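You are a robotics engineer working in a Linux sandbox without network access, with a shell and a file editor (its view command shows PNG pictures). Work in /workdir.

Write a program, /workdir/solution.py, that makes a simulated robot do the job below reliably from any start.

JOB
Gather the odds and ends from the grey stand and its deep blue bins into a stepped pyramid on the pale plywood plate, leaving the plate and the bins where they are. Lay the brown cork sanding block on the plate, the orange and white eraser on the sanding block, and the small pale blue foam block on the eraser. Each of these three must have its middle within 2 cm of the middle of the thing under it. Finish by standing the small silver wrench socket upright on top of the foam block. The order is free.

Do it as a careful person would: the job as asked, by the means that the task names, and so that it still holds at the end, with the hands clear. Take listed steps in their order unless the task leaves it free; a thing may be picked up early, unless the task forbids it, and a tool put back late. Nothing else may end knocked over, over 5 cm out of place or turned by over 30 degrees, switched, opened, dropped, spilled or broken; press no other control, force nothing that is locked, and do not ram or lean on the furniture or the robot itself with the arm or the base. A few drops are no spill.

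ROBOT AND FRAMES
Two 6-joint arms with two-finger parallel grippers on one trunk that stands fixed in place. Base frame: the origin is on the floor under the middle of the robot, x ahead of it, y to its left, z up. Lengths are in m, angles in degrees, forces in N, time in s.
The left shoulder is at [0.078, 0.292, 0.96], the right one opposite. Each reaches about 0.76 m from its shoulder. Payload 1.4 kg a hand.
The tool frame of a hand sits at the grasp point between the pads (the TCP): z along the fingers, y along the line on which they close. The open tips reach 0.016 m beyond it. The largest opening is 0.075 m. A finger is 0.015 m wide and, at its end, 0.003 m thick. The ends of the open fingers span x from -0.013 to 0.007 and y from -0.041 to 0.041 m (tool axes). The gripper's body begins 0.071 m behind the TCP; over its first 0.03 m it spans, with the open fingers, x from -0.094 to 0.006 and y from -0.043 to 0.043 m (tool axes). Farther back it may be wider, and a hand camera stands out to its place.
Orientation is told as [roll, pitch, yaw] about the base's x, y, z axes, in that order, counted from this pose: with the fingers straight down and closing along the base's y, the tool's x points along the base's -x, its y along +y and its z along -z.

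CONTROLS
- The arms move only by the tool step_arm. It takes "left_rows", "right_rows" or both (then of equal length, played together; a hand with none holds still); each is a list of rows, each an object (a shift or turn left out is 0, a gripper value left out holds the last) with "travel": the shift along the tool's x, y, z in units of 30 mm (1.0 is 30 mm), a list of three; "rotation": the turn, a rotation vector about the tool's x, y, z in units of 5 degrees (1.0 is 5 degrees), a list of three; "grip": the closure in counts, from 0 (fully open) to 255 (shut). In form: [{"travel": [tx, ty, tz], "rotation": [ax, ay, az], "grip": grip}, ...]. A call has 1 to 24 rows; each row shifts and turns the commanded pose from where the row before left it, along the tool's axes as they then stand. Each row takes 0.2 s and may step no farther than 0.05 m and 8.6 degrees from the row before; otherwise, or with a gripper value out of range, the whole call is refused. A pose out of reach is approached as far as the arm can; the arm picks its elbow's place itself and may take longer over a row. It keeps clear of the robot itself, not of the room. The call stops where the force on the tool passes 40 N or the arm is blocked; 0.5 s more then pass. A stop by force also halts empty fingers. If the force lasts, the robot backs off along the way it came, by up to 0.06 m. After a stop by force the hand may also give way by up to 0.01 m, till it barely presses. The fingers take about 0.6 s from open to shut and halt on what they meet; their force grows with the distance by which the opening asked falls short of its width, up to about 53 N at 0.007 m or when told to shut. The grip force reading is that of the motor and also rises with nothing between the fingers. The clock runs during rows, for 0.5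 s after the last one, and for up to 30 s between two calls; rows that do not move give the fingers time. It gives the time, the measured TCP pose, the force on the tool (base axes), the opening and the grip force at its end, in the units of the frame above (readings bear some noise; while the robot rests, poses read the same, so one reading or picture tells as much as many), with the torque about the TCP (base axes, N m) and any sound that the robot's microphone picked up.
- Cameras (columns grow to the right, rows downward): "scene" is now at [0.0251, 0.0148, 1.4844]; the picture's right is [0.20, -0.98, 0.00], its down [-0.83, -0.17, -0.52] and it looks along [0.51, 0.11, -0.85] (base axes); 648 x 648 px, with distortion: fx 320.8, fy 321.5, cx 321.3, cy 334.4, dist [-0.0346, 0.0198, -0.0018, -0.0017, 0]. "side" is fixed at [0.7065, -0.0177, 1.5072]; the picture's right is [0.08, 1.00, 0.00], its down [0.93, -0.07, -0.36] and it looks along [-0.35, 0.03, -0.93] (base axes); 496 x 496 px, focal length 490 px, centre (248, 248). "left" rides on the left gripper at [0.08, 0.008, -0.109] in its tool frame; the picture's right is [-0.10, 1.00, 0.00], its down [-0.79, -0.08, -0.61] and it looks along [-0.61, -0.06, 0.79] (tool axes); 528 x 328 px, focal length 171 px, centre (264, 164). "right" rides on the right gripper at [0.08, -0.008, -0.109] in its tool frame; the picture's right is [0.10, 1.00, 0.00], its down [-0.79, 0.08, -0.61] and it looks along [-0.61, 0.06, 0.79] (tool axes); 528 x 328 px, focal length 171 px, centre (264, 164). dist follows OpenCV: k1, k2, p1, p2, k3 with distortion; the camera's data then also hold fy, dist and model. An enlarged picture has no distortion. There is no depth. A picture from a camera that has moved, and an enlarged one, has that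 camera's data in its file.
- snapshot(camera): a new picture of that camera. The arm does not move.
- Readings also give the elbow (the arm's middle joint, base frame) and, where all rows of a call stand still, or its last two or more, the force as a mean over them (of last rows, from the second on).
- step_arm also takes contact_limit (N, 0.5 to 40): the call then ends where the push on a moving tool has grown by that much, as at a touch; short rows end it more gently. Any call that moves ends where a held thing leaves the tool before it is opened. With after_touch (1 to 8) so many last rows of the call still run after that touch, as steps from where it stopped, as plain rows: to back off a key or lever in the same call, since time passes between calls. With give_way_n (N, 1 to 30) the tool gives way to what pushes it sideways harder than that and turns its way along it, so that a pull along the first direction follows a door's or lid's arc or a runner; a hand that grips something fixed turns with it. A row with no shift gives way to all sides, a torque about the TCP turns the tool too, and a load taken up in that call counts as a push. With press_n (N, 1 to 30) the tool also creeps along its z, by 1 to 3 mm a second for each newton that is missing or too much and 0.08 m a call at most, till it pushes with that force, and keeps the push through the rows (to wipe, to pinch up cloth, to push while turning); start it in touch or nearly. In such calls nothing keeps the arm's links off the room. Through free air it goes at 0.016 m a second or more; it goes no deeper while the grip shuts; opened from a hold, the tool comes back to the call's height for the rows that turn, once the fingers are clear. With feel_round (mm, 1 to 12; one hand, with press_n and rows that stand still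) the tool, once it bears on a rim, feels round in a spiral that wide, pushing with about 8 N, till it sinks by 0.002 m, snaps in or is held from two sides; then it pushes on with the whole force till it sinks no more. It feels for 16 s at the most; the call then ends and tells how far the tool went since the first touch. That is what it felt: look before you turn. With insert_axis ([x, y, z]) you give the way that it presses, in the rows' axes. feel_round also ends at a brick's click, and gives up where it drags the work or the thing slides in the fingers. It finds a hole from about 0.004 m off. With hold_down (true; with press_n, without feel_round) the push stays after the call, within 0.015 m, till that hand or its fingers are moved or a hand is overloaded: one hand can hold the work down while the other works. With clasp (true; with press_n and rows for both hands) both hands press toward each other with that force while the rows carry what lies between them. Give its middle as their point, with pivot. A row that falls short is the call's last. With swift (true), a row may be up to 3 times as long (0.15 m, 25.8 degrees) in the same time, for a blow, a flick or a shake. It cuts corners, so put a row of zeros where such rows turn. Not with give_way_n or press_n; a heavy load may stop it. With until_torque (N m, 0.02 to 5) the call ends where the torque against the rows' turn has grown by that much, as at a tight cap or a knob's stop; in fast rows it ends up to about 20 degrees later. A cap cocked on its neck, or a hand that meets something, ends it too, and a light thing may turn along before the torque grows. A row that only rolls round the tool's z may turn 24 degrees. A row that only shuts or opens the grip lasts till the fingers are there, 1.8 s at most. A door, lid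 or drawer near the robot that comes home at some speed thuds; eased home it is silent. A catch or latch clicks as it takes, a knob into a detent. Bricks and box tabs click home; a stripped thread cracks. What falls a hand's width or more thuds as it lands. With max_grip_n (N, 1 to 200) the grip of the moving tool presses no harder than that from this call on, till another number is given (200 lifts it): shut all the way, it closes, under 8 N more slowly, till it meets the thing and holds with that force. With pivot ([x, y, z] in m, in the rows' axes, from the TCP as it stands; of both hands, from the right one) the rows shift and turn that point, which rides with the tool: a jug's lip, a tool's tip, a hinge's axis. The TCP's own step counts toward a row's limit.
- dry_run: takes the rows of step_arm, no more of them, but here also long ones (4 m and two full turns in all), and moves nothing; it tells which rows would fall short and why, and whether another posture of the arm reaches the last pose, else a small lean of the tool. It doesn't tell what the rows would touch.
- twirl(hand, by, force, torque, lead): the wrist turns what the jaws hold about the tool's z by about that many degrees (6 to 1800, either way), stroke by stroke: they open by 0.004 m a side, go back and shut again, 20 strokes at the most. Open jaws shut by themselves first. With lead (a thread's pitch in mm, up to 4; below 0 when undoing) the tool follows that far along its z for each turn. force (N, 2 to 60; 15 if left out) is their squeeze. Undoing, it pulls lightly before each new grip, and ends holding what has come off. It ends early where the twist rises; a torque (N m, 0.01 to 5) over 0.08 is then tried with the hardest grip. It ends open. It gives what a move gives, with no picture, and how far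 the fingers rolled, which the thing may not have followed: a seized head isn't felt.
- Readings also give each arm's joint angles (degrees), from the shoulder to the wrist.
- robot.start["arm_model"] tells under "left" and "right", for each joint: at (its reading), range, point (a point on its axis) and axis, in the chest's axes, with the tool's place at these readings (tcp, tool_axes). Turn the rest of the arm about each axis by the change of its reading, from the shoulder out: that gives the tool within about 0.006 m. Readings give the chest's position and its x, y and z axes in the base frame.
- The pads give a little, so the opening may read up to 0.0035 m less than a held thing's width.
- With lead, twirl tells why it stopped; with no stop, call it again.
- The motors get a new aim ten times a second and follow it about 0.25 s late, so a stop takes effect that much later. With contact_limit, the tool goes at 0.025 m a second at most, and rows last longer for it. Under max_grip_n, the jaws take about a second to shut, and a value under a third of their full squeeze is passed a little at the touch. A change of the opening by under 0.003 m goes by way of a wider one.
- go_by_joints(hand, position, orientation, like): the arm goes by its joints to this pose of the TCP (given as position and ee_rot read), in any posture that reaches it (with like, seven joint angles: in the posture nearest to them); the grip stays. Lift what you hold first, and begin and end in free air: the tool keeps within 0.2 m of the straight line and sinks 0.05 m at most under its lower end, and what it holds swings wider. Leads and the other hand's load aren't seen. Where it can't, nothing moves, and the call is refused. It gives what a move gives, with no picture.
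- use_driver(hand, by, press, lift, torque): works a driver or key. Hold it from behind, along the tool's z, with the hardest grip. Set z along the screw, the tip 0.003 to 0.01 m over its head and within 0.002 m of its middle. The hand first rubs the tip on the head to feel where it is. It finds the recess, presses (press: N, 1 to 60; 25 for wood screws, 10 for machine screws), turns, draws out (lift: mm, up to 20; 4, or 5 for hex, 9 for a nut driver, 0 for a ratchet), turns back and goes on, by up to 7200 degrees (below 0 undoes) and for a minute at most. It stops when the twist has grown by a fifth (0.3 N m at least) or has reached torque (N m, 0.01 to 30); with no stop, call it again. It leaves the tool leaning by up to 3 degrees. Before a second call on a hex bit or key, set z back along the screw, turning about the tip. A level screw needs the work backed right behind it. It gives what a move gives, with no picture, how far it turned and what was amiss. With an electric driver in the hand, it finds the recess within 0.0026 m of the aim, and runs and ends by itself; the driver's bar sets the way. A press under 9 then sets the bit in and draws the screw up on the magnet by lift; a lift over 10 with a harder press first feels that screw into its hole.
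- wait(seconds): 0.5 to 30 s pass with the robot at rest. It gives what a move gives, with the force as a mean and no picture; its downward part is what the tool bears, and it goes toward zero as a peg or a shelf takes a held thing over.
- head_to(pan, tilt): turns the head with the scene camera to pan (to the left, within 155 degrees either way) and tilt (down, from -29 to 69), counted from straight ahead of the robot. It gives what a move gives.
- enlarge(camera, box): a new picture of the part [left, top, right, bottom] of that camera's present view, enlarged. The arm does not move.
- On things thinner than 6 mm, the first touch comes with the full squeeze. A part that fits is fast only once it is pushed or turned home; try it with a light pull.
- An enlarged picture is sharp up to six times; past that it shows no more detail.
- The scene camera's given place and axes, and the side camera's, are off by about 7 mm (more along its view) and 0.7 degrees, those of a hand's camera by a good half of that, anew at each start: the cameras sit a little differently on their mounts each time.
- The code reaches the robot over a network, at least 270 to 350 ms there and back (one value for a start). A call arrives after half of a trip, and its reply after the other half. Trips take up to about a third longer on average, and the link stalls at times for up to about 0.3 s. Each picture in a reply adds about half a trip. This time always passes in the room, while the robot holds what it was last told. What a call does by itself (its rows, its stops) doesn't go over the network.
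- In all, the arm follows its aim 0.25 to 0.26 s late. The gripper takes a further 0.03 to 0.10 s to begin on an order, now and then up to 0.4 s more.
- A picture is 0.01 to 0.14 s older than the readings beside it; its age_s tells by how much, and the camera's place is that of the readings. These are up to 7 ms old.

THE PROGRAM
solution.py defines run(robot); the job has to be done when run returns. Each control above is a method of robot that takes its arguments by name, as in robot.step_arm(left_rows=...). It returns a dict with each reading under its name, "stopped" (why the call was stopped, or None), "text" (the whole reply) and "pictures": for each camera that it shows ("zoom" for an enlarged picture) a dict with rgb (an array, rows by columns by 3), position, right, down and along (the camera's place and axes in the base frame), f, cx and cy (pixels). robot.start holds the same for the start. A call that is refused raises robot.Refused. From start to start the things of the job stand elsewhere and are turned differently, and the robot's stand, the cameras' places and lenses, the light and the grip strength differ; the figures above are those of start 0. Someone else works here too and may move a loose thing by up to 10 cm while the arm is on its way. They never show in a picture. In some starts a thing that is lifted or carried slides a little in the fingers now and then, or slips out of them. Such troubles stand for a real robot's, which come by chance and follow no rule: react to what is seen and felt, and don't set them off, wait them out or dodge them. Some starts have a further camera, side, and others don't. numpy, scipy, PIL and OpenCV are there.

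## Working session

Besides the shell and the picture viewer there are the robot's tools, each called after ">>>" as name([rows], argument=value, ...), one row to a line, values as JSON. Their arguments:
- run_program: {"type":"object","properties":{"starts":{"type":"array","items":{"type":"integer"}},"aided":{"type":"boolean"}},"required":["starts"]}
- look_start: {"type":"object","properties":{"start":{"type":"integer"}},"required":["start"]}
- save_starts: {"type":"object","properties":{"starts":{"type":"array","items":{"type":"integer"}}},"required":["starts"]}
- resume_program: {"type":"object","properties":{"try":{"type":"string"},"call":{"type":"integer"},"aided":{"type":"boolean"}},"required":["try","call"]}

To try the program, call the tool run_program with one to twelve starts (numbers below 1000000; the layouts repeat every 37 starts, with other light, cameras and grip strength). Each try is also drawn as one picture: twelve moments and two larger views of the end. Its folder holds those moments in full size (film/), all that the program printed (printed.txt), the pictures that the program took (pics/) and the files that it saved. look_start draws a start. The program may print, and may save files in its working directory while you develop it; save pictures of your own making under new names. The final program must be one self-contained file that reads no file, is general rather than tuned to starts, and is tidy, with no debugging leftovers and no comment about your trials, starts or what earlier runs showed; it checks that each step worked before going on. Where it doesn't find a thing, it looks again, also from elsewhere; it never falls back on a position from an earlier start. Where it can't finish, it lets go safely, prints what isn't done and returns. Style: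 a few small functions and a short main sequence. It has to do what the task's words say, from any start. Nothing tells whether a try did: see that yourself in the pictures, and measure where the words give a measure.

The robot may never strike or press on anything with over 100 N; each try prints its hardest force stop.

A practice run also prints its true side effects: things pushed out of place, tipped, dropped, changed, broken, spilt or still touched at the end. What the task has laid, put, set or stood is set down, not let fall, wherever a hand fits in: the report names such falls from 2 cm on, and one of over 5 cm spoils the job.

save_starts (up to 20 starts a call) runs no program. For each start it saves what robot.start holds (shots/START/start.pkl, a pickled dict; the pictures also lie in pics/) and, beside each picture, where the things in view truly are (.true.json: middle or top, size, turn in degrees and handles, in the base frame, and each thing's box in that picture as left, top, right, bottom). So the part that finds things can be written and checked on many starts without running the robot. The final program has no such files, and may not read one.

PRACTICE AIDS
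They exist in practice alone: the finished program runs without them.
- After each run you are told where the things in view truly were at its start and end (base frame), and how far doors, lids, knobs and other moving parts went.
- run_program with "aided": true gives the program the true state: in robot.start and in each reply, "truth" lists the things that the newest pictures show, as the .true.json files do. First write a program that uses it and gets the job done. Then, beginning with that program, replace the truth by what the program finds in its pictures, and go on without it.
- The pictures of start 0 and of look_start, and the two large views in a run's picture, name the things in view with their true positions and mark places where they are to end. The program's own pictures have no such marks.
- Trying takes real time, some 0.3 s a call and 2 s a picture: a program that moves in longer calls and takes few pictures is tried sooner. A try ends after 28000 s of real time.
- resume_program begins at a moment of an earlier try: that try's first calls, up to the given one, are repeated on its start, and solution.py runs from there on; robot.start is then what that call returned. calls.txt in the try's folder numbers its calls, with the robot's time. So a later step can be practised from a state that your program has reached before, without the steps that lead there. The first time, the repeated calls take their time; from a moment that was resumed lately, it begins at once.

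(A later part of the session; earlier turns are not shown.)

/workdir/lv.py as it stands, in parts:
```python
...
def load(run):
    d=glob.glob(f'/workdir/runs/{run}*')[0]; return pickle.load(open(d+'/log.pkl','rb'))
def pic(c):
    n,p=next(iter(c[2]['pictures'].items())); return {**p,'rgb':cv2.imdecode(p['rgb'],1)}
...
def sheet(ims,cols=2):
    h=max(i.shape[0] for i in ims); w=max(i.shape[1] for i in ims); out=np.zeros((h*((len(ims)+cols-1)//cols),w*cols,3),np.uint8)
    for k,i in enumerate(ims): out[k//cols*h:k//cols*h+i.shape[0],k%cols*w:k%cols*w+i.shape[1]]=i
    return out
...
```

```bash
cd /workdir; cat tail.py; echo ------; cat lv.py; echo ------; cat t14.py; echo -----; cat room1.py; echo ----; cat raw.py; echo ----; cat summ.py; echo; cat build.sh; ls; ls runs | tail -30
```

```text
# ---- debug tail
import pickle as _pk, sys as _sys, types as _ty, io as _io, time as _time, traceback as _tb
_G = globals()
_m = _ty.ModuleType('solmod'); _sys.modules['solmod'] = _m
for _k, _v in list(_G.items()):
    if isinstance(_v, type) and _v.__module__ == Thing.__module__ or _k in ('Thing', 'Fit', 'Plan'):
        setattr(_m, _k, _v)
for _v in list(vars(_m).values()):
    if isinstance(_v, type): _v.__module__ = 'solmod'
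_NM = {'plywood hatch blank':'plate','sanding block':'block','eraser':'eraser','foam offcut':'foam','wrench socket':'socket','tubing bin':'bin0','spares bin':'bin1'}
class _S: calls=[]; t=0; truth={}; cell=None; log=None; n=0; states={}; fits=[]; view=None
np.set_printoptions(precision=1, suppress=True, linewidth=220)
def _log(*a): print(f'[{_S.n:3d} {_S.t:5.1f}]', *a, file=_S.log, flush=True)
class _P(_pk.Pickler):
    def persistent_id(s, o):
        if isinstance(o, _Robot): return 'robot'
        if isinstance(o, np.ndarray) and o.shape == (648, 648, 3): return 'rgb'
def _state():
    b = _io.BytesIO(); _P(b).dump(_S.cell); return b.getvalue()
class _Robot:
    def __init__(s, r): s._r = r; s.start = r.start; s.Refused = r.Refused; s._keep('start', {}, r.start)
    def _keep(s, name, k, r):
        _S.t = r.get('t', _S.t)
        for t in r.get('truth') or []:
            if t['name'] in _NM:
                o = _S.truth.get(_NM[t['name']])
                if o and length(np.subtract(o['centre'], t['centre'])) > 0.002 and _NM[t['name']] not in [a.held.kind for a in _S.cell.arms if a.held]:
                    _log('   TRUTH moved', _NM[t['name']], np.subtract(t['centre'], o['centre']) * 1000, 'tilt', t.get('tilt'))
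                _S.truth[_NM[t['name']]] = t
        c = {a: b for a, b in r.items() if a != 'pictures'}
        c['pictures'] = {n: {**p, 'rgb': cv2.imencode('.png', np.ascontiguousarray(p['rgb']))[1]} for n, p in (r.get('pictures') or {}).items()}
        _S.calls.append((name, k, c, _state() if _S.cell and c['pictures'] else None))
        if r.get('stopped'): _log('   STOPPED', r['stopped'])
        if 'thud' in r.get('text', ''): _log('   THUD')
    def __getattr__(s, name):
        def f(**k):
            r = getattr(s._r, name)(**k); _S.n += 1; s._keep(name, k, r); return r
        return f
def _wrap(owner, name):
    def deco(w):
        old = owner[name] if isinstance(owner, dict) else getattr(owner, name)
        new = lambda *a, **k: w(old, *a, **k)
        owner.__setitem__(name, new) if isinstance(owner, dict) else setattr(owner, name, new)
    return deco
@_wrap(Cell, '__init__')
def _(old, c, r): old(c, r); _S.cell = c
@_wrap(_G, 'fit')
def _(old, view, thing, boxes, prior):
    f = old(view, thing, boxes, prior); _S.view = view
    P = thing.outline(view.eye, nudged(thing.pose, f.twist))[0]
    P = P[~hidden_by(boxes, view.eye, P.mean(1)) & (((P - view.eye) @ view.pose[:3, 2]).min(1) > .02)]
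    _S.fits.append((_S.n, thing.kind, f.contrast, f.strength, f.twist @ np.linalg.solve(prior, f.twist), f.twist, view.pixels(P), is_good(f, 1.3)))
    return f
def _fs(k): return ' '.join(f'{x[1][:3]}:{x[2]:.2f}/{x[3]:.2f}/{x[4]:.0f}' for x in _S.fits[k:][:9])
@_wrap(_G, 'look')
def _(old, cell, arm, wanted=None):
    k = len(_S.fits); p = arm.pose(); w = wanted.middle.copy() if wanted else 0; h = arm.held.pose.copy() if arm.held else None
    try: return old(cell, arm, wanted)
    finally:
        rel = ((wanted.middle - w if wanted else 0) - (arm.pose() - p)[:3, 3]) * 1000
        e = twist_between(h, arm.held.pose) if arm.held else None
        _log('  look', arm.hand[0], f'z{p[2,3]:.3f}', 'jump', rel, '' if e is None else f'held {e[[0,2]]*1000} {np.degrees(e[4]):.1f}', _fs(k))
@_wrap(_G, 'observe')
def _(old, cell, source, view, thing, least=1.0):
    k = len(_S.fits); r = old(cell, source, view, thing, least)
    if source is cell.head:
        t = _S.truth.get(thing.kind)
        _log('  head', r, _fs(k), thing.middle * 1000, (thing.middle - t['centre']) * 1000 if t else '')
    return r
@_wrap(Arm, 'follow')
def _(old, arm, path, pace=0.03, free=True):
    d = length((arm.pose_at(path[-1]) - arm.pose())[:3, 3])
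    try: old(arm, path, pace, free)
    finally: _log('    move', arm.hand[0], f'{d*1000:.0f}', 'miss', (arm.pose() - arm.pose_at(path[-1]))[:3, 3] * 1000)
@_wrap(Arm, 'grip')
def _(old, arm, opening, force=200):
    try: old(arm, opening, force)
    finally:
        t = _S.truth.get(arm.held.kind) if arm.held else None
        _log('    grip', f'{opening:.4f} -> {arm.opening:.4f}', ((arm.pose() @ arm.held.pose)[:3, 3] - t['centre']) * 1000 if t else '')
def _desc(P):
    yaw = np.degrees(np.arctan2(-P[0,1], P[1,1])); R = about(2, -yaw) @ P[:3,:3]
    return f'y{yaw:.0f} p{np.degrees(np.arctan2(R[0,2],-R[2,2])):.0f} r{np.degrees(np.arcsin(P[2,1])):.0f}'
@_wrap(_G, 'hover_to_grip')
def _(old, cell, thing, plan, goal):
    _log('PICK', thing.kind, plan.arm.hand, f'{plan.cost:.1f}', _desc(thing.pose @ plan.grasp), 'to', goal.support.kind if goal.support else goal.spot * 1000)
    p = old(cell, thing, plan, goal); _log(' plan', f'{p.cost:.1f} w{p.opening*1000:.0f}', _desc(thing.pose @ p.grasp), p.grasp[:3, 3] * 1000); return p
@_wrap(_G, 'set_down')
def _(old, cell, arm, goal):
    k = arm.held.kind; _log('PLACE', k); old(cell, arm, goal)
    if goal and goal.support:
        t, u = _S.truth.get(k), _S.truth.get(goal.support.kind)
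        _log('PLACED', k, 'believed', (cell.things[k].middle - goal.support.middle) * 1000, 'true', np.subtract(t['centre'], u['centre']) * 1000 if t and u else '')
@_wrap(_G, 'push')
def _(old, cell, thing, arm, poses):
    W = thing.pose @ poses; _log('PUSH', thing.kind, arm.hand, _desc(W[0]), (W[0, :3, 3] - thing.middle) * 1000, (W[2] - W[0])[:3, 3] * 1000); old(cell, thing, arm, poses)
@_wrap(_G, 'inspect')
def _(old, cell, spot): _log('INSPECT', spot * 1000, missing(cell)); old(cell, spot)
@_wrap(_G, 'locate')
def _(old, cell, source, view, kind, area):
    r = old(cell, source, view, kind, area)
    if source is not cell.head:
        t, u = _S.truth.get(kind), cell.things.get(kind)
        _log('  locate', kind, r, _fs(len(_S.fits) - 1), *((u.middle * 1000, f'yaw{yaw_of(u.pose):.0f}') if u else ()), *(((u.middle - t['centre']) * 1000, t.get('yaw')) if t and u else ()))
    return r
@_wrap(_G, 'recover')
def _(old, cell): _log('TROUBLE', _sys.exc_info()[1]); old(cell)
_run = run
def run(robot):
    _S.log = open('trace.txt', 'w'); _S.calls = []; _S.fits = []; _S.n = 0; _S.cell = None; _S.truth = {}
    try: _run(_Robot(robot))
    except Exception: _log('CRASH', _tb.format_exc()); raise
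    finally: _pk.dump((_S.calls, _S.fits), open('log.pkl', 'wb')); _log('END')
------
"""python lv.py RUN call call ... : draws the fits on the pictures of these calls -> /tmp/lv.png"""
import sys,pickle,types,io,glob,cv2,numpy as np
src=''.join(open(f).read() for f in sorted(glob.glob('/workdir/src/*.py')))
m=types.ModuleType('solmod'); sys.modules['solmod']=m; exec(src,m.__dict__)
def load(run):
    d=glob.glob(f'/workdir/runs/{run}*')[0]; return pickle.load(open(d+'/log.pkl','rb'))
def pic(c):
    n,p=next(iter(c[2]['pictures'].items())); return {**p,'rgb':cv2.imdecode(p['rgb'],1)}
class U(pickle.Unpickler):
    def persistent_load(s,k): return None if k=='robot' else np.zeros((648,648,3),np.uint8)
def state(c): return U(io.BytesIO(c[3])).load()
def tile(calls,fits,n,k=1.5,raw=False):
    im=pic(calls[n])['rgb'][...,::-1]; k=k*528/max(im.shape[1],528) if im.shape[0]!=im.shape[1] else k*328/im.shape[0]
    im=cv2.resize(im,None,fx=k,fy=k,interpolation=cv2.INTER_CUBIC)
    for f in fits:
        if f[0]==n and not raw:
            for e in f[6]:
                if np.abs(e).max()<5000: cv2.polylines(im,[np.round(((e+.5)*k-.5)*16).astype(np.int32)],False,(0,255,0) if f[7] else (0,0,255),1,cv2.LINE_AA,4)
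    cv2.putText(im,str(n),(4,16),0,.6,(0,255,255),2); return im
def sheet(ims,cols=2):
    h=max(i.shape[0] for i in ims); w=max(i.shape[1] for i in ims); out=np.zeros((h*((len(ims)+cols-1)//cols),w*cols,3),np.uint8)
    for k,i in enumerate(ims): out[k//cols*h:k//cols*h+i.shape[0],k%cols*w:k%cols*w+i.shape[1]]=i
    return out
if __name__=='__main__':
    calls,fits=load(sys.argv[1]); a=[x for x in sys.argv[2:] if x!='raw']
    ns=[int(x) for x in a] or [n for n,c in enumerate(calls) if n and c[2]['pictures']]
    k=1.5 if len(ns)<=6 else 1 if len(ns)<=12 else .75
    cv2.imwrite('/tmp/lv.png',sheet([tile(calls,fits,n,k,'raw' in sys.argv) for n in ns],2 if len(ns)<=6 else 3 if len(ns)<=12 else 5)); print('ok',ns)
------
from dev import *
from t11 import mk,desc
for s in map(int,sys.argv[1:]):
    cell=mk(s); out=[]; t0=time.time(); cell.seen_on_stand=[t.middle for t in cell.others()]
    for below,k in zip(STACK,STACK[1:]):
        t=cell.things[k]; g=Goal(cell.things[below])
        p,g2=plan_route(cell,Planner(cell,t,cell.arms),g)
        if not p.arm: out.append(f'{k} NONE'); t.pose=g.pose(k,np.eye(3)); continue
        out.append(f'{k[0]}:{p.arm.hand[0]} {p.cost:.1f} w{p.opening*1000:.0f} {desc(t.pose@p.grasp)} s{length((p.grasp@[0,0,.01,1])[:2])*1000:.0f}'+('' if g2 is g else ' VIA'))
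        t.pose=g.pose(k,np.eye(3))
    print(s,' | '.join(out),round(time.time()-t0),flush=True)
-----
import sys,json,glob,pickle,cv2,numpy as np
from lv import m,sheet
def shot(s,cam='scene'):
    st=pickle.load(open(f'shots/{s}/start.pkl','rb')); p=st['pictures'].get(cam)
    tr={t['name']:t for t in json.load(open(glob.glob(f'shots/{s}/pics/*{cam}.true.json')[0]))['things']} if p else None
    j=json.load(open(glob.glob(f'shots/{s}/pics/*{cam}.json')[0])) if p else None
    return p,tr,j
def proj(p,P):
    C=m.camera_pose(p); L=(P-C[:3,3])@C[:3,:3]; x,y=L[...,0]/L[...,2],L[...,1]/L[...,2]
    k1,k2,p1,p2,k3=p.get('dist',[0]*5); r=x*x+y*y; d=1+k1*r+k2*r*r+k3*r**3
    return np.stack([(x*d+2*p1*x*y+p2*(r+2*x*x))*p['f']+p['cx']-.5,(y*d+p1*(r+2*y*y)+2*p2*x*y)*p.get('fy',p['f'])+p['cy']-.5],-1)
def rect(p,yaw,z,lo=(0.0,-.6),hi=(1.2,.7),res=.002):
    u,v=np.meshgrid(np.arange(hi[1],lo[1],-res),np.arange(hi[0],lo[0],-res)); P=np.stack([v,u,0*u+z],-1)@m.about(2,yaw).T
    im=cv2.remap(np.ascontiguousarray(p['rgb'][...,::-1]),np.float32(proj(p,P)),None,cv2.INTER_CUBIC)
    for x in np.arange(lo[0],hi[0],.1): cv2.putText(im,f'{x:.1f}',(0,int((hi[0]-x)/res)),0,.4,(0,255,255)); cv2.line(im,(0,int(round((hi[0]-x)/res))),(im.shape[1],int(round((hi[0]-x)/res))),(0,200,0),1)
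    for y in np.arange(lo[1],hi[1],.1): cv2.putText(im,f'{y:.1f}',(int((hi[1]-y)/res),12),0,.4,(0,255,255)); cv2.line(im,(int(round((hi[1]-y)/res)),0),(int(round((hi[1]-y)/res)),im.shape[0]),(0,200,0),1)
    return im
if __name__=='__main__':
    for s in range(37):
        p,tr,j=shot(s); yaw=tr['tubing bin']['yaw']; A=m.about(2,(yaw+90)%180-90)
        d=tr.get('maroon dust sheet')
        print(s,yaw,(np.array(tr['tubing bin']['centre'])@A)[:2].round(3),(np.array(tr['spares bin']['centre'])@A)[:2].round(3),(np.array(d['own_corners'])@A).round(3).tolist() if d else '', 'side' if shot(s,'side')[0] else '')
    ims=[]
    for s in (7,25,1):
        for cam in ('scene','side'):
            p,tr,j=shot(s,cam)
            if p: ims.append(rect(p,(shot(s)[1]['tubing bin']['yaw']+90)%180-90,.6))
    cv2.imwrite('/tmp/lv.png',sheet(ims,3)); print('ok')
----
import sys
from lv import *
np.set_printoptions(precision=3,suppress=True,linewidth=200)
calls,_=load(sys.argv[1])
for n in map(int,sys.argv[2:]):
    name,k,r,_=calls[n]
    if name=='step_arm':
        h='left' if 'left_rows' in k else 'right'
        print(n,h,len(k[h+'_rows']),'t',r['t'],r[h+'_position'],r[h+'_ee_rot'],'F',r[h+'_contact_force'],'q',r[h+'_joint angles'],'w',r[h+'_grip_width'], r['stopped'])
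        t=[l for l in r['text'].split('\n') if not l.startswith(('left_','right_','chest','head','t:'))]
        print('    ',' | '.join(t)[:400])
----
"""python summ.py RUNPREFIX : one line a start"""
import sys,glob,re
for d in sorted(glob.glob(f'/workdir/runs/{sys.argv[1]}_*'),key=lambda d:int(d.split('start')[1])):
    L=open(d+'/trace.txt').read().splitlines(); out=[]
    for l in L:
        n=l[1:l.index(']')].split()[0] if l.startswith('[') else ''
        b=l[l.index(']')+1:].strip() if l.startswith('[') else l
        if b.startswith('PICK'): p=b.split(); out.append(f'{p[1][0]}{p[2][0]}{p[3]}')
        elif b.startswith('PLACED'): out.append('='+re.sub(r'\s+',',',b.split('true')[1].strip(' []').strip()).replace('.','').rsplit(',',1)[0] if 'true [' in b else '=')
        elif b.startswith('TROUBLE'): out.append(f'<{n}:{b[8:]}>')
        elif b.startswith('TRUTH'): out.append(f'({n}:{b.split()[2]}'+re.sub(r'[\s.]+',' ',b[b.index("["):])+')')
        elif b.startswith(('STOPPED','THUD','PUSH','CRASH')): out.append(f'!{n}:{b[:40]}')
    print(d.split('_')[-1],' '.join(out))

#!/bin/bash
cd /workdir; cat src/*.py > solution.py; [ "$1" = final ] || cat tail.py >> solution.py; python -c "import solution" && wc -l solution.py
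base.py
base2.py
build.sh
cal.pkl
clr.py
col.py
collect6.py
dev.py
dry1.py
ed1.py
ed2.py
ed3.py
ed4.py
ed5.py
ed6.py
ed7.py
ed8.py
ed9.py
exp1.py
exp2.py
fr1.py
fr2.py
kin.py
lv.py
manh.py
o1.txt
o2.txt
ov.py
pics
plan0.py
raw.py
room1.py
room2.py
room3.py
runs
shots
sk1.py
sk2.py
sk3.py
sk4.py
solution.py
src
src_old
src_v1
start0
summ.py
t1.py
t10.py
t11.py
t12.py
t13.py
t14.py
t15.py
t16.py
t17.py
t18.py
t19.py
t2.py
t20.py
t3.py
t4.py
t5.py
t6.py
t7.py
t8.py
t9.py
tail.py
tools.py
tools_edit.py
008_start3
009_start0
009_start3
010_start0
010_start3
010_start5
010_start7
011_start5
012_start11
012_start12
012_start14
012_start15
012_start4
012_start6
012_start7
012_start8
013_start14
013_start8
014_start16
014_start17
014_start18
014_start19
014_start20
014_start21
014_start22
014_start23
014_start24
014_start25
015_start22
016_start0
```

View /workdir/start0/pics/000_scene.png

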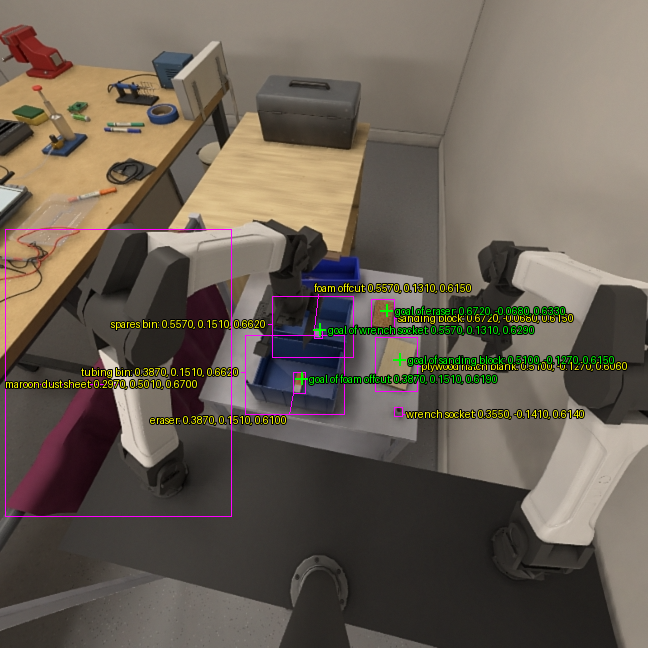

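```bash
cd /workdir; cat dev.py; echo -----; cat t11.py; echo -----; cat room2.py; echo -----; cat room3.py; echo ----; cat tools_edit.py; python room1.py | head -40
```

```text
import pickle,sys,glob,time
exec(''.join(open(f).read() for f in sorted(glob.glob('/workdir/src/*.py'))))
import tools
from tools import sheet,load
np.set_printoptions(precision=1,suppress=True,linewidth=200)
NM={'plywood hatch blank':'plate','sanding block':'block','eraser':'eraser','foam offcut':'foam','wrench socket':'socket','tubing bin':'bin','spares bin':'bin'}
def true_things(tr):
    out={}
    for t in tr:
        if t['name'] in NM:
            k=NM[t['name']]; out[k if k!='bin' else t['name']]=make_thing(k,pose_of(t['centre'],about(2,t['yaw']-90 if k=='bin' else t['yaw'])))
    return out
def draw(im,view,thing,pose=None,boxes=(),k=1,c=(0,255,0)):
    P,_=thing.outline(view.eye,thing.pose if pose is None else pose)
    P=P[~hidden_by(boxes,view.eye,P.mean(1))&(((P-view.eye)@view.pose[:3,2]).min(1)>.02)]
    for e in view.pixels(P): cv2.polylines(im,[np.round(((e+.5)*k-.5)*16).astype(np.int32)],False,c,1,cv2.LINE_AA,4)
def tool_pose(r,h): return pose_of(r[h+'_position'],Rotation.from_euler('xyz',r[h+'_ee_rot'],degrees=True).as_matrix()@FINGERS_DOWN)
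-----
from dev import *
class Fake:
    def __init__(s,st): s.start=st
def desc(P):
    f=-P[:3,0]; yaw=np.degrees(np.arctan2(-P[0,1],P[1,1])); R=about(2,-yaw)@P[:3,:3]
    return f'y{yaw:.0f} p{np.degrees(np.arctan2(R[0,2],-R[2,2])):.0f} r{np.degrees(np.arcsin(P[2,1])):.0f}'
def mk(s):
    cell=Cell(Fake(load(s)))
    for k,t in true_things(tools.truth(s).values()).items(): cell.enter(t,RESTING)
    return cell
if __name__=='__main__':
  for s in map(int,sys.argv[1:]):
    cell=mk(s); out=[]; t0=time.time()
    for below,k in zip(STACK,STACK[1:]):
        t=cell.things[k]; g=Goal(cell.things[below]); p=plan_transfer(cell,t,g,cell.arms)
        if p is None: out.append(f'{k} NONE'); t.pose=g.pose(k,np.eye(3)); continue
        out.append(f'{k[0]}:{p.arm.hand[0]} {p.cost:.1f} w{p.opening*1000:.0f} {desc(t.pose@p.grasp)} s{length((p.grasp@[0,0,.01,1])[:2])*1000:.0f}')
        t.pose=g.pose(k,np.eye(3))
    print(s,' | '.join(out),round(time.time()-t0),flush=True)
-----
from room1 import *
np.set_printoptions(precision=3,suppress=True,linewidth=200)
def tri(s,pa,pb):
    yaw=(shot(s)[1]['tubing bin']['yaw']+90)%180-90; A=m.about(2,yaw); M=np.zeros((3,3)); v=np.zeros(3)
    for cam,q in (('scene',pa),('side',pb)):
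        c=np.array(shot(s,cam)[0]['position'])@A; d=m.unit(np.r_[q,.6]-c); N=np.eye(3)-np.outer(d,d); M+=N; v+=N@c
    return np.linalg.solve(M,v)
print(7,tri(7,(.91,.192),(.843,.10)),tri(7,(.872,.19),(.808,.10)))
print(25,tri(25,(.943,.185),(.89,.135)),tri(25,(.90,.18),(.85,.135)))
print(1,tri(1,(1.0,.115),(.935,.11)),tri(1,(.955,.11),(.90,.11)))
for s in range(37):
    tr={}
    for f in glob.glob(f'shots/{s}/pics/*.true.json'): tr.update({t['name']:t for t in json.load(open(f))['things']})
    A=m.about(2,(tr['tubing bin']['yaw']+90)%180-90); t=tr.get('blue parts bin'); b=tr['sanding block']
    print(s,*((np.array(t['centre'])@A,t['size'],t['yaw']) if t else ()),'block',np.array(b['centre'])@A, set(tr)-{'sanding block','plywood hatch blank','eraser','foam offcut','wrench socket','tubing bin','spares bin','maroon dust sheet','blue parts bin','spanner'})
-----
from room1 import *
ims=[]
for s,z,cam in ((1,0,'scene'),(13,0,'scene'),(35,0,'scene'),(13,.735,'scene'),(35,.735,'scene'),(17,.735,'scene')):
    p,tr,j=shot(s,cam); ims.append(rect(p,(tr['tubing bin']['yaw']+90)%180-90,z,lo=(0.2,-.7),hi=(1.5,.6)))
cv2.imwrite('/tmp/lv.png',sheet(ims,3)); print('ok')
----
def sub(f,a,b):
    s=open(f).read(); assert s.count(a)==1,(f,a,s.count(a)); open(f,'w').write(s.replace(a,b))
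0 180.0 [0.387 0.151] [0.557 0.151] [[0.621, 0.532, 0.372], [-0.008, 0.516, 0.382], [-0.042, 0.474, 0.484], [0.616, 0.474, 0.492]] side
1 180.0 [0.437 0.227] [0.607 0.227] [[0.671, 0.532, 0.372], [0.042, 0.516, 0.382], [0.008, 0.474, 0.484], [0.666, 0.474, 0.492]] side
2 180.0 [0.417 0.15 ] [0.587 0.15 ] [[0.617, 0.488, 0.369], [-0.013, 0.471, 0.393], [-0.036, 0.441, 0.467], [0.619, 0.422, 0.493]] side
3 180.0 [0.387 0.264] [0.557 0.264] [[0.621, 0.532, 0.372], [-0.008, 0.516, 0.382], [-0.042, 0.474, 0.484], [0.616, 0.474, 0.492]] side
4 180.0 [0.337 0.254] [0.507 0.254] [[0.571, 0.532, 0.372], [-0.058, 0.516, 0.382], [-0.092, 0.474, 0.484], [0.566, 0.474, 0.492]] side
5 180.0 [0.387 0.256] [0.557 0.256] [[0.621, 0.532, 0.372], [-0.008, 0.516, 0.382], [-0.042, 0.474, 0.484], [0.616, 0.474, 0.492]] side
6 180.0 [0.387 0.211] [0.557 0.211] [[0.616, 0.488, 0.369], [-0.011, 0.473, 0.392], [-0.036, 0.441, 0.468], [0.619, 0.422, 0.494]] side
7 135.0 [0.387 0.305] [0.557 0.305]  side
8 -180.0 [0.387 0.258] [0.557 0.258] [[0.621, 0.533, 0.372], [-0.008, 0.516, 0.382], [-0.043, 0.474, 0.484], [0.615, 0.474, 0.492]] side
9 180.0 [0.437 0.305] [0.607 0.305] [[0.671, 0.532, 0.372], [0.042, 0.516, 0.382], [0.008, 0.474, 0.484], [0.666, 0.474, 0.492]] side
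10 180.0 [0.437 0.327] [0.607 0.327] [[0.671, 0.532, 0.372], [0.042, 0.516, 0.382], [0.008, 0.474, 0.484], [0.666, 0.474, 0.492]] side
11 180.0 [0.437 0.152] [0.607 0.152] [[0.671, 0.532, 0.372], [0.042, 0.516, 0.382], [0.008, 0.474, 0.484], [0.666, 0.474, 0.492]] side
12 180.0 [0.387 0.245] [0.557 0.245] [[0.621, 0.532, 0.372], [-0.008, 0.516, 0.382], [-0.042, 0.474, 0.484], [0.616, 0.474, 0.492]] side
13 180.0 [0.387 0.236] [0.557 0.236] [[0.621, 0.532, 0.372], [-0.008, 0.516, 0.382], [-0.042, 0.474, 0.484], [0.616, 0.474, 0.492]] side
14 180.0 [0.337 0.266] [0.507 0.266] [[0.571, 0.532, 0.372], [-0.058, 0.516, 0.382], [-0.092, 0.474, 0.484], [0.566, 0.474, 0.492]] side
15 180.0 [0.355 0.15 ] [0.525 0.15 ] [[0.616, 0.487, 0.37], [-0.013, 0.471, 0.391], [-0.037, 0.44, 0.469], [0.619, 0.423, 0.493]] side
16 180.0 [0.337 0.275] [0.507 0.275] [[0.571, 0.532, 0.372], [-0.058, 0.516, 0.382], [-0.092, 0.474, 0.484], [0.566, 0.474, 0.492]] side
17 180.0 [0.4 0.2] [0.57 0.2 ] [[0.671, 0.532, 0.372], [0.042, 0.516, 0.382], [0.008, 0.474, 0.484], [0.666, 0.474, 0.492]] side
18 180.0 [0.337 0.169] [0.507 0.169] [[0.571, 0.532, 0.372], [-0.058, 0.516, 0.382], [-0.092, 0.474, 0.484], [0.566, 0.474, 0.492]] side
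19 180.0 [0.387 0.284] [0.557 0.284] [[0.621, 0.532, 0.372], [-0.008, 0.516, 0.382], [-0.042, 0.474, 0.484], [0.616, 0.474, 0.492]] side
20 180.0 [0.337 0.247] [0.507 0.247] [[0.571, 0.532, 0.372], [-0.058, 0.516, 0.382], [-0.092, 0.474, 0.484], [0.566, 0.474, 0.492]] side
21 180.0 [0.387 0.158] [0.557 0.158] [[0.621, 0.532, 0.372], [-0.008, 0.516, 0.382], [-0.042, 0.474, 0.484], [0.616, 0.474, 0.492]] side
22 180.0 [0.337 0.236] [0.507 0.236] [[0.571, 0.532, 0.372], [-0.058, 0.516, 0.382], [-0.092, 0.474, 0.484], [0.566, 0.474, 0.492]] side
23 180.0 [0.387 0.21 ] [0.557 0.21 ] [[0.617, 0.487, 0.369], [-0.011, 0.471, 0.393], [-0.036, 0.441, 0.468], [0.619, 0.422, 0.493]] side
24 180.0 [0.387 0.328] [0.557 0.328] [[0.621, 0.532, 0.372], [-0.008, 0.516, 0.382], [-0.042, 0.474, 0.484], [0.616, 0.474, 0.492]] side
25 135.0 [0.387 0.319] [0.556 0.319] [[0.621, 0.583, 0.372], [-0.008, 0.566, 0.382], [-0.042, 0.523, 0.484], [0.616, 0.524, 0.492]] side
26 180.0 [0.387 0.169] [0.557 0.169] [[0.621, 0.532, 0.372], [-0.008, 0.516, 0.382], [-0.042, 0.474, 0.484], [0.616, 0.474, 0.492]] side
27 180.0 [0.387 0.24 ] [0.557 0.24 ] [[0.621, 0.532, 0.372], [-0.008, 0.516, 0.382], [-0.042, 0.474, 0.484], [0.616, 0.474, 0.492]] side
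28 180.0 [0.387 0.276] [0.557 0.276] [[0.621, 0.532, 0.372], [-0.008, 0.516, 0.382], [-0.042, 0.474, 0.484], [0.616, 0.474, 0.492]] side
29 180.0 [0.345 0.15 ] [0.515 0.15 ] [[0.616, 0.488, 0.369], [-0.014, 0.472, 0.393], [-0.037, 0.446, 0.468], [0.619, 0.422, 0.493]] side
30 180.0 [0.387 0.29 ] [0.557 0.29 ] [[0.621, 0.532, 0.372], [-0.008, 0.516, 0.382], [-0.042, 0.474, 0.484], [0.616, 0.474, 0.492]] side
31 -180.0 [0.387 0.27 ] [0.557 0.27 ] [[0.621, 0.533, 0.372], [-0.008, 0.516, 0.382], [-0.043, 0.474, 0.484], [0.615, 0.474, 0.492]] side
32 180.0 [0.387 0.101] [0.557 0.101] [[0.617, 0.487, 0.37], [-0.012, 0.471, 0.391], [-0.035, 0.444, 0.469], [0.619, 0.422, 0.493]] side
33 180.0 [0.337 0.155] [0.507 0.155] [[0.571, 0.532, 0.372], [-0.058, 0.516, 0.382], [-0.092, 0.474, 0.484], [0.566, 0.474, 0.492]] side
34 180.0 [0.337 0.238] [0.507 0.238] [[0.571, 0.532, 0.372], [-0.058, 0.516, 0.382], [-0.092, 0.474, 0.484], [0.566, 0.474, 0.492]] side
35 180.0 [0.349 0.15 ] [0.519 0.15 ] [[0.617, 0.487, 0.37], [-0.012, 0.472, 0.391], [-0.035, 0.44, 0.469], [0.619, 0.423, 0.493]] side
36 180.0 [0.419 0.2  ] [0.589 0.2  ] [[0.621, 0.532, 0.372], [-0.008, 0.516, 0.382], [-0.042, 0.474, 0.484], [0.616, 0.474, 0.492]] side
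ok
```

```bash
cd /workdir; cat > /tmp/hp.py <<'E'
import sys; sys.path.insert(0,'/workdir')
from lv import *
ims=[]
for run in ('014_start25','014_start17','012_start15','012_start7','014_start18','014_start24'):
    calls,fits=load(run)
    n=next(n for n,c in enumerate(calls) if c[0]=='enlarge')
    im=pic(calls[n])['rgb'][...,::-1]; print(run,n,im.shape,calls[n][1])
    ims.append(cv2.resize(im,(520,520),interpolation=cv2.INTER_AREA))
cv2.imwrite('/tmp/lv.png',sheet(ims,3)); print('ok')
E
python /tmp/hp.py
```

```text
014_start25 3 (648, 648, 3) {'camera': 'scene', 'box': [51, 153, 459, 561]}
014_start17 3 (648, 648, 3) {'camera': 'scene', 'box': [178, 219, 586, 627]}
012_start15 3 (648, 648, 3) {'camera': 'scene', 'box': [210, 162, 530, 482]}
012_start7 3 (648, 648, 3) {'camera': 'scene', 'box': [29, 238, 439, 648]}
014_start18 3 (648, 648, 3) {'camera': 'scene', 'box': [187, 142, 525, 480]}
014_start24 3 (648, 648, 3) {'camera': 'scene', 'box': [188, 238, 530, 580]}
ok
```

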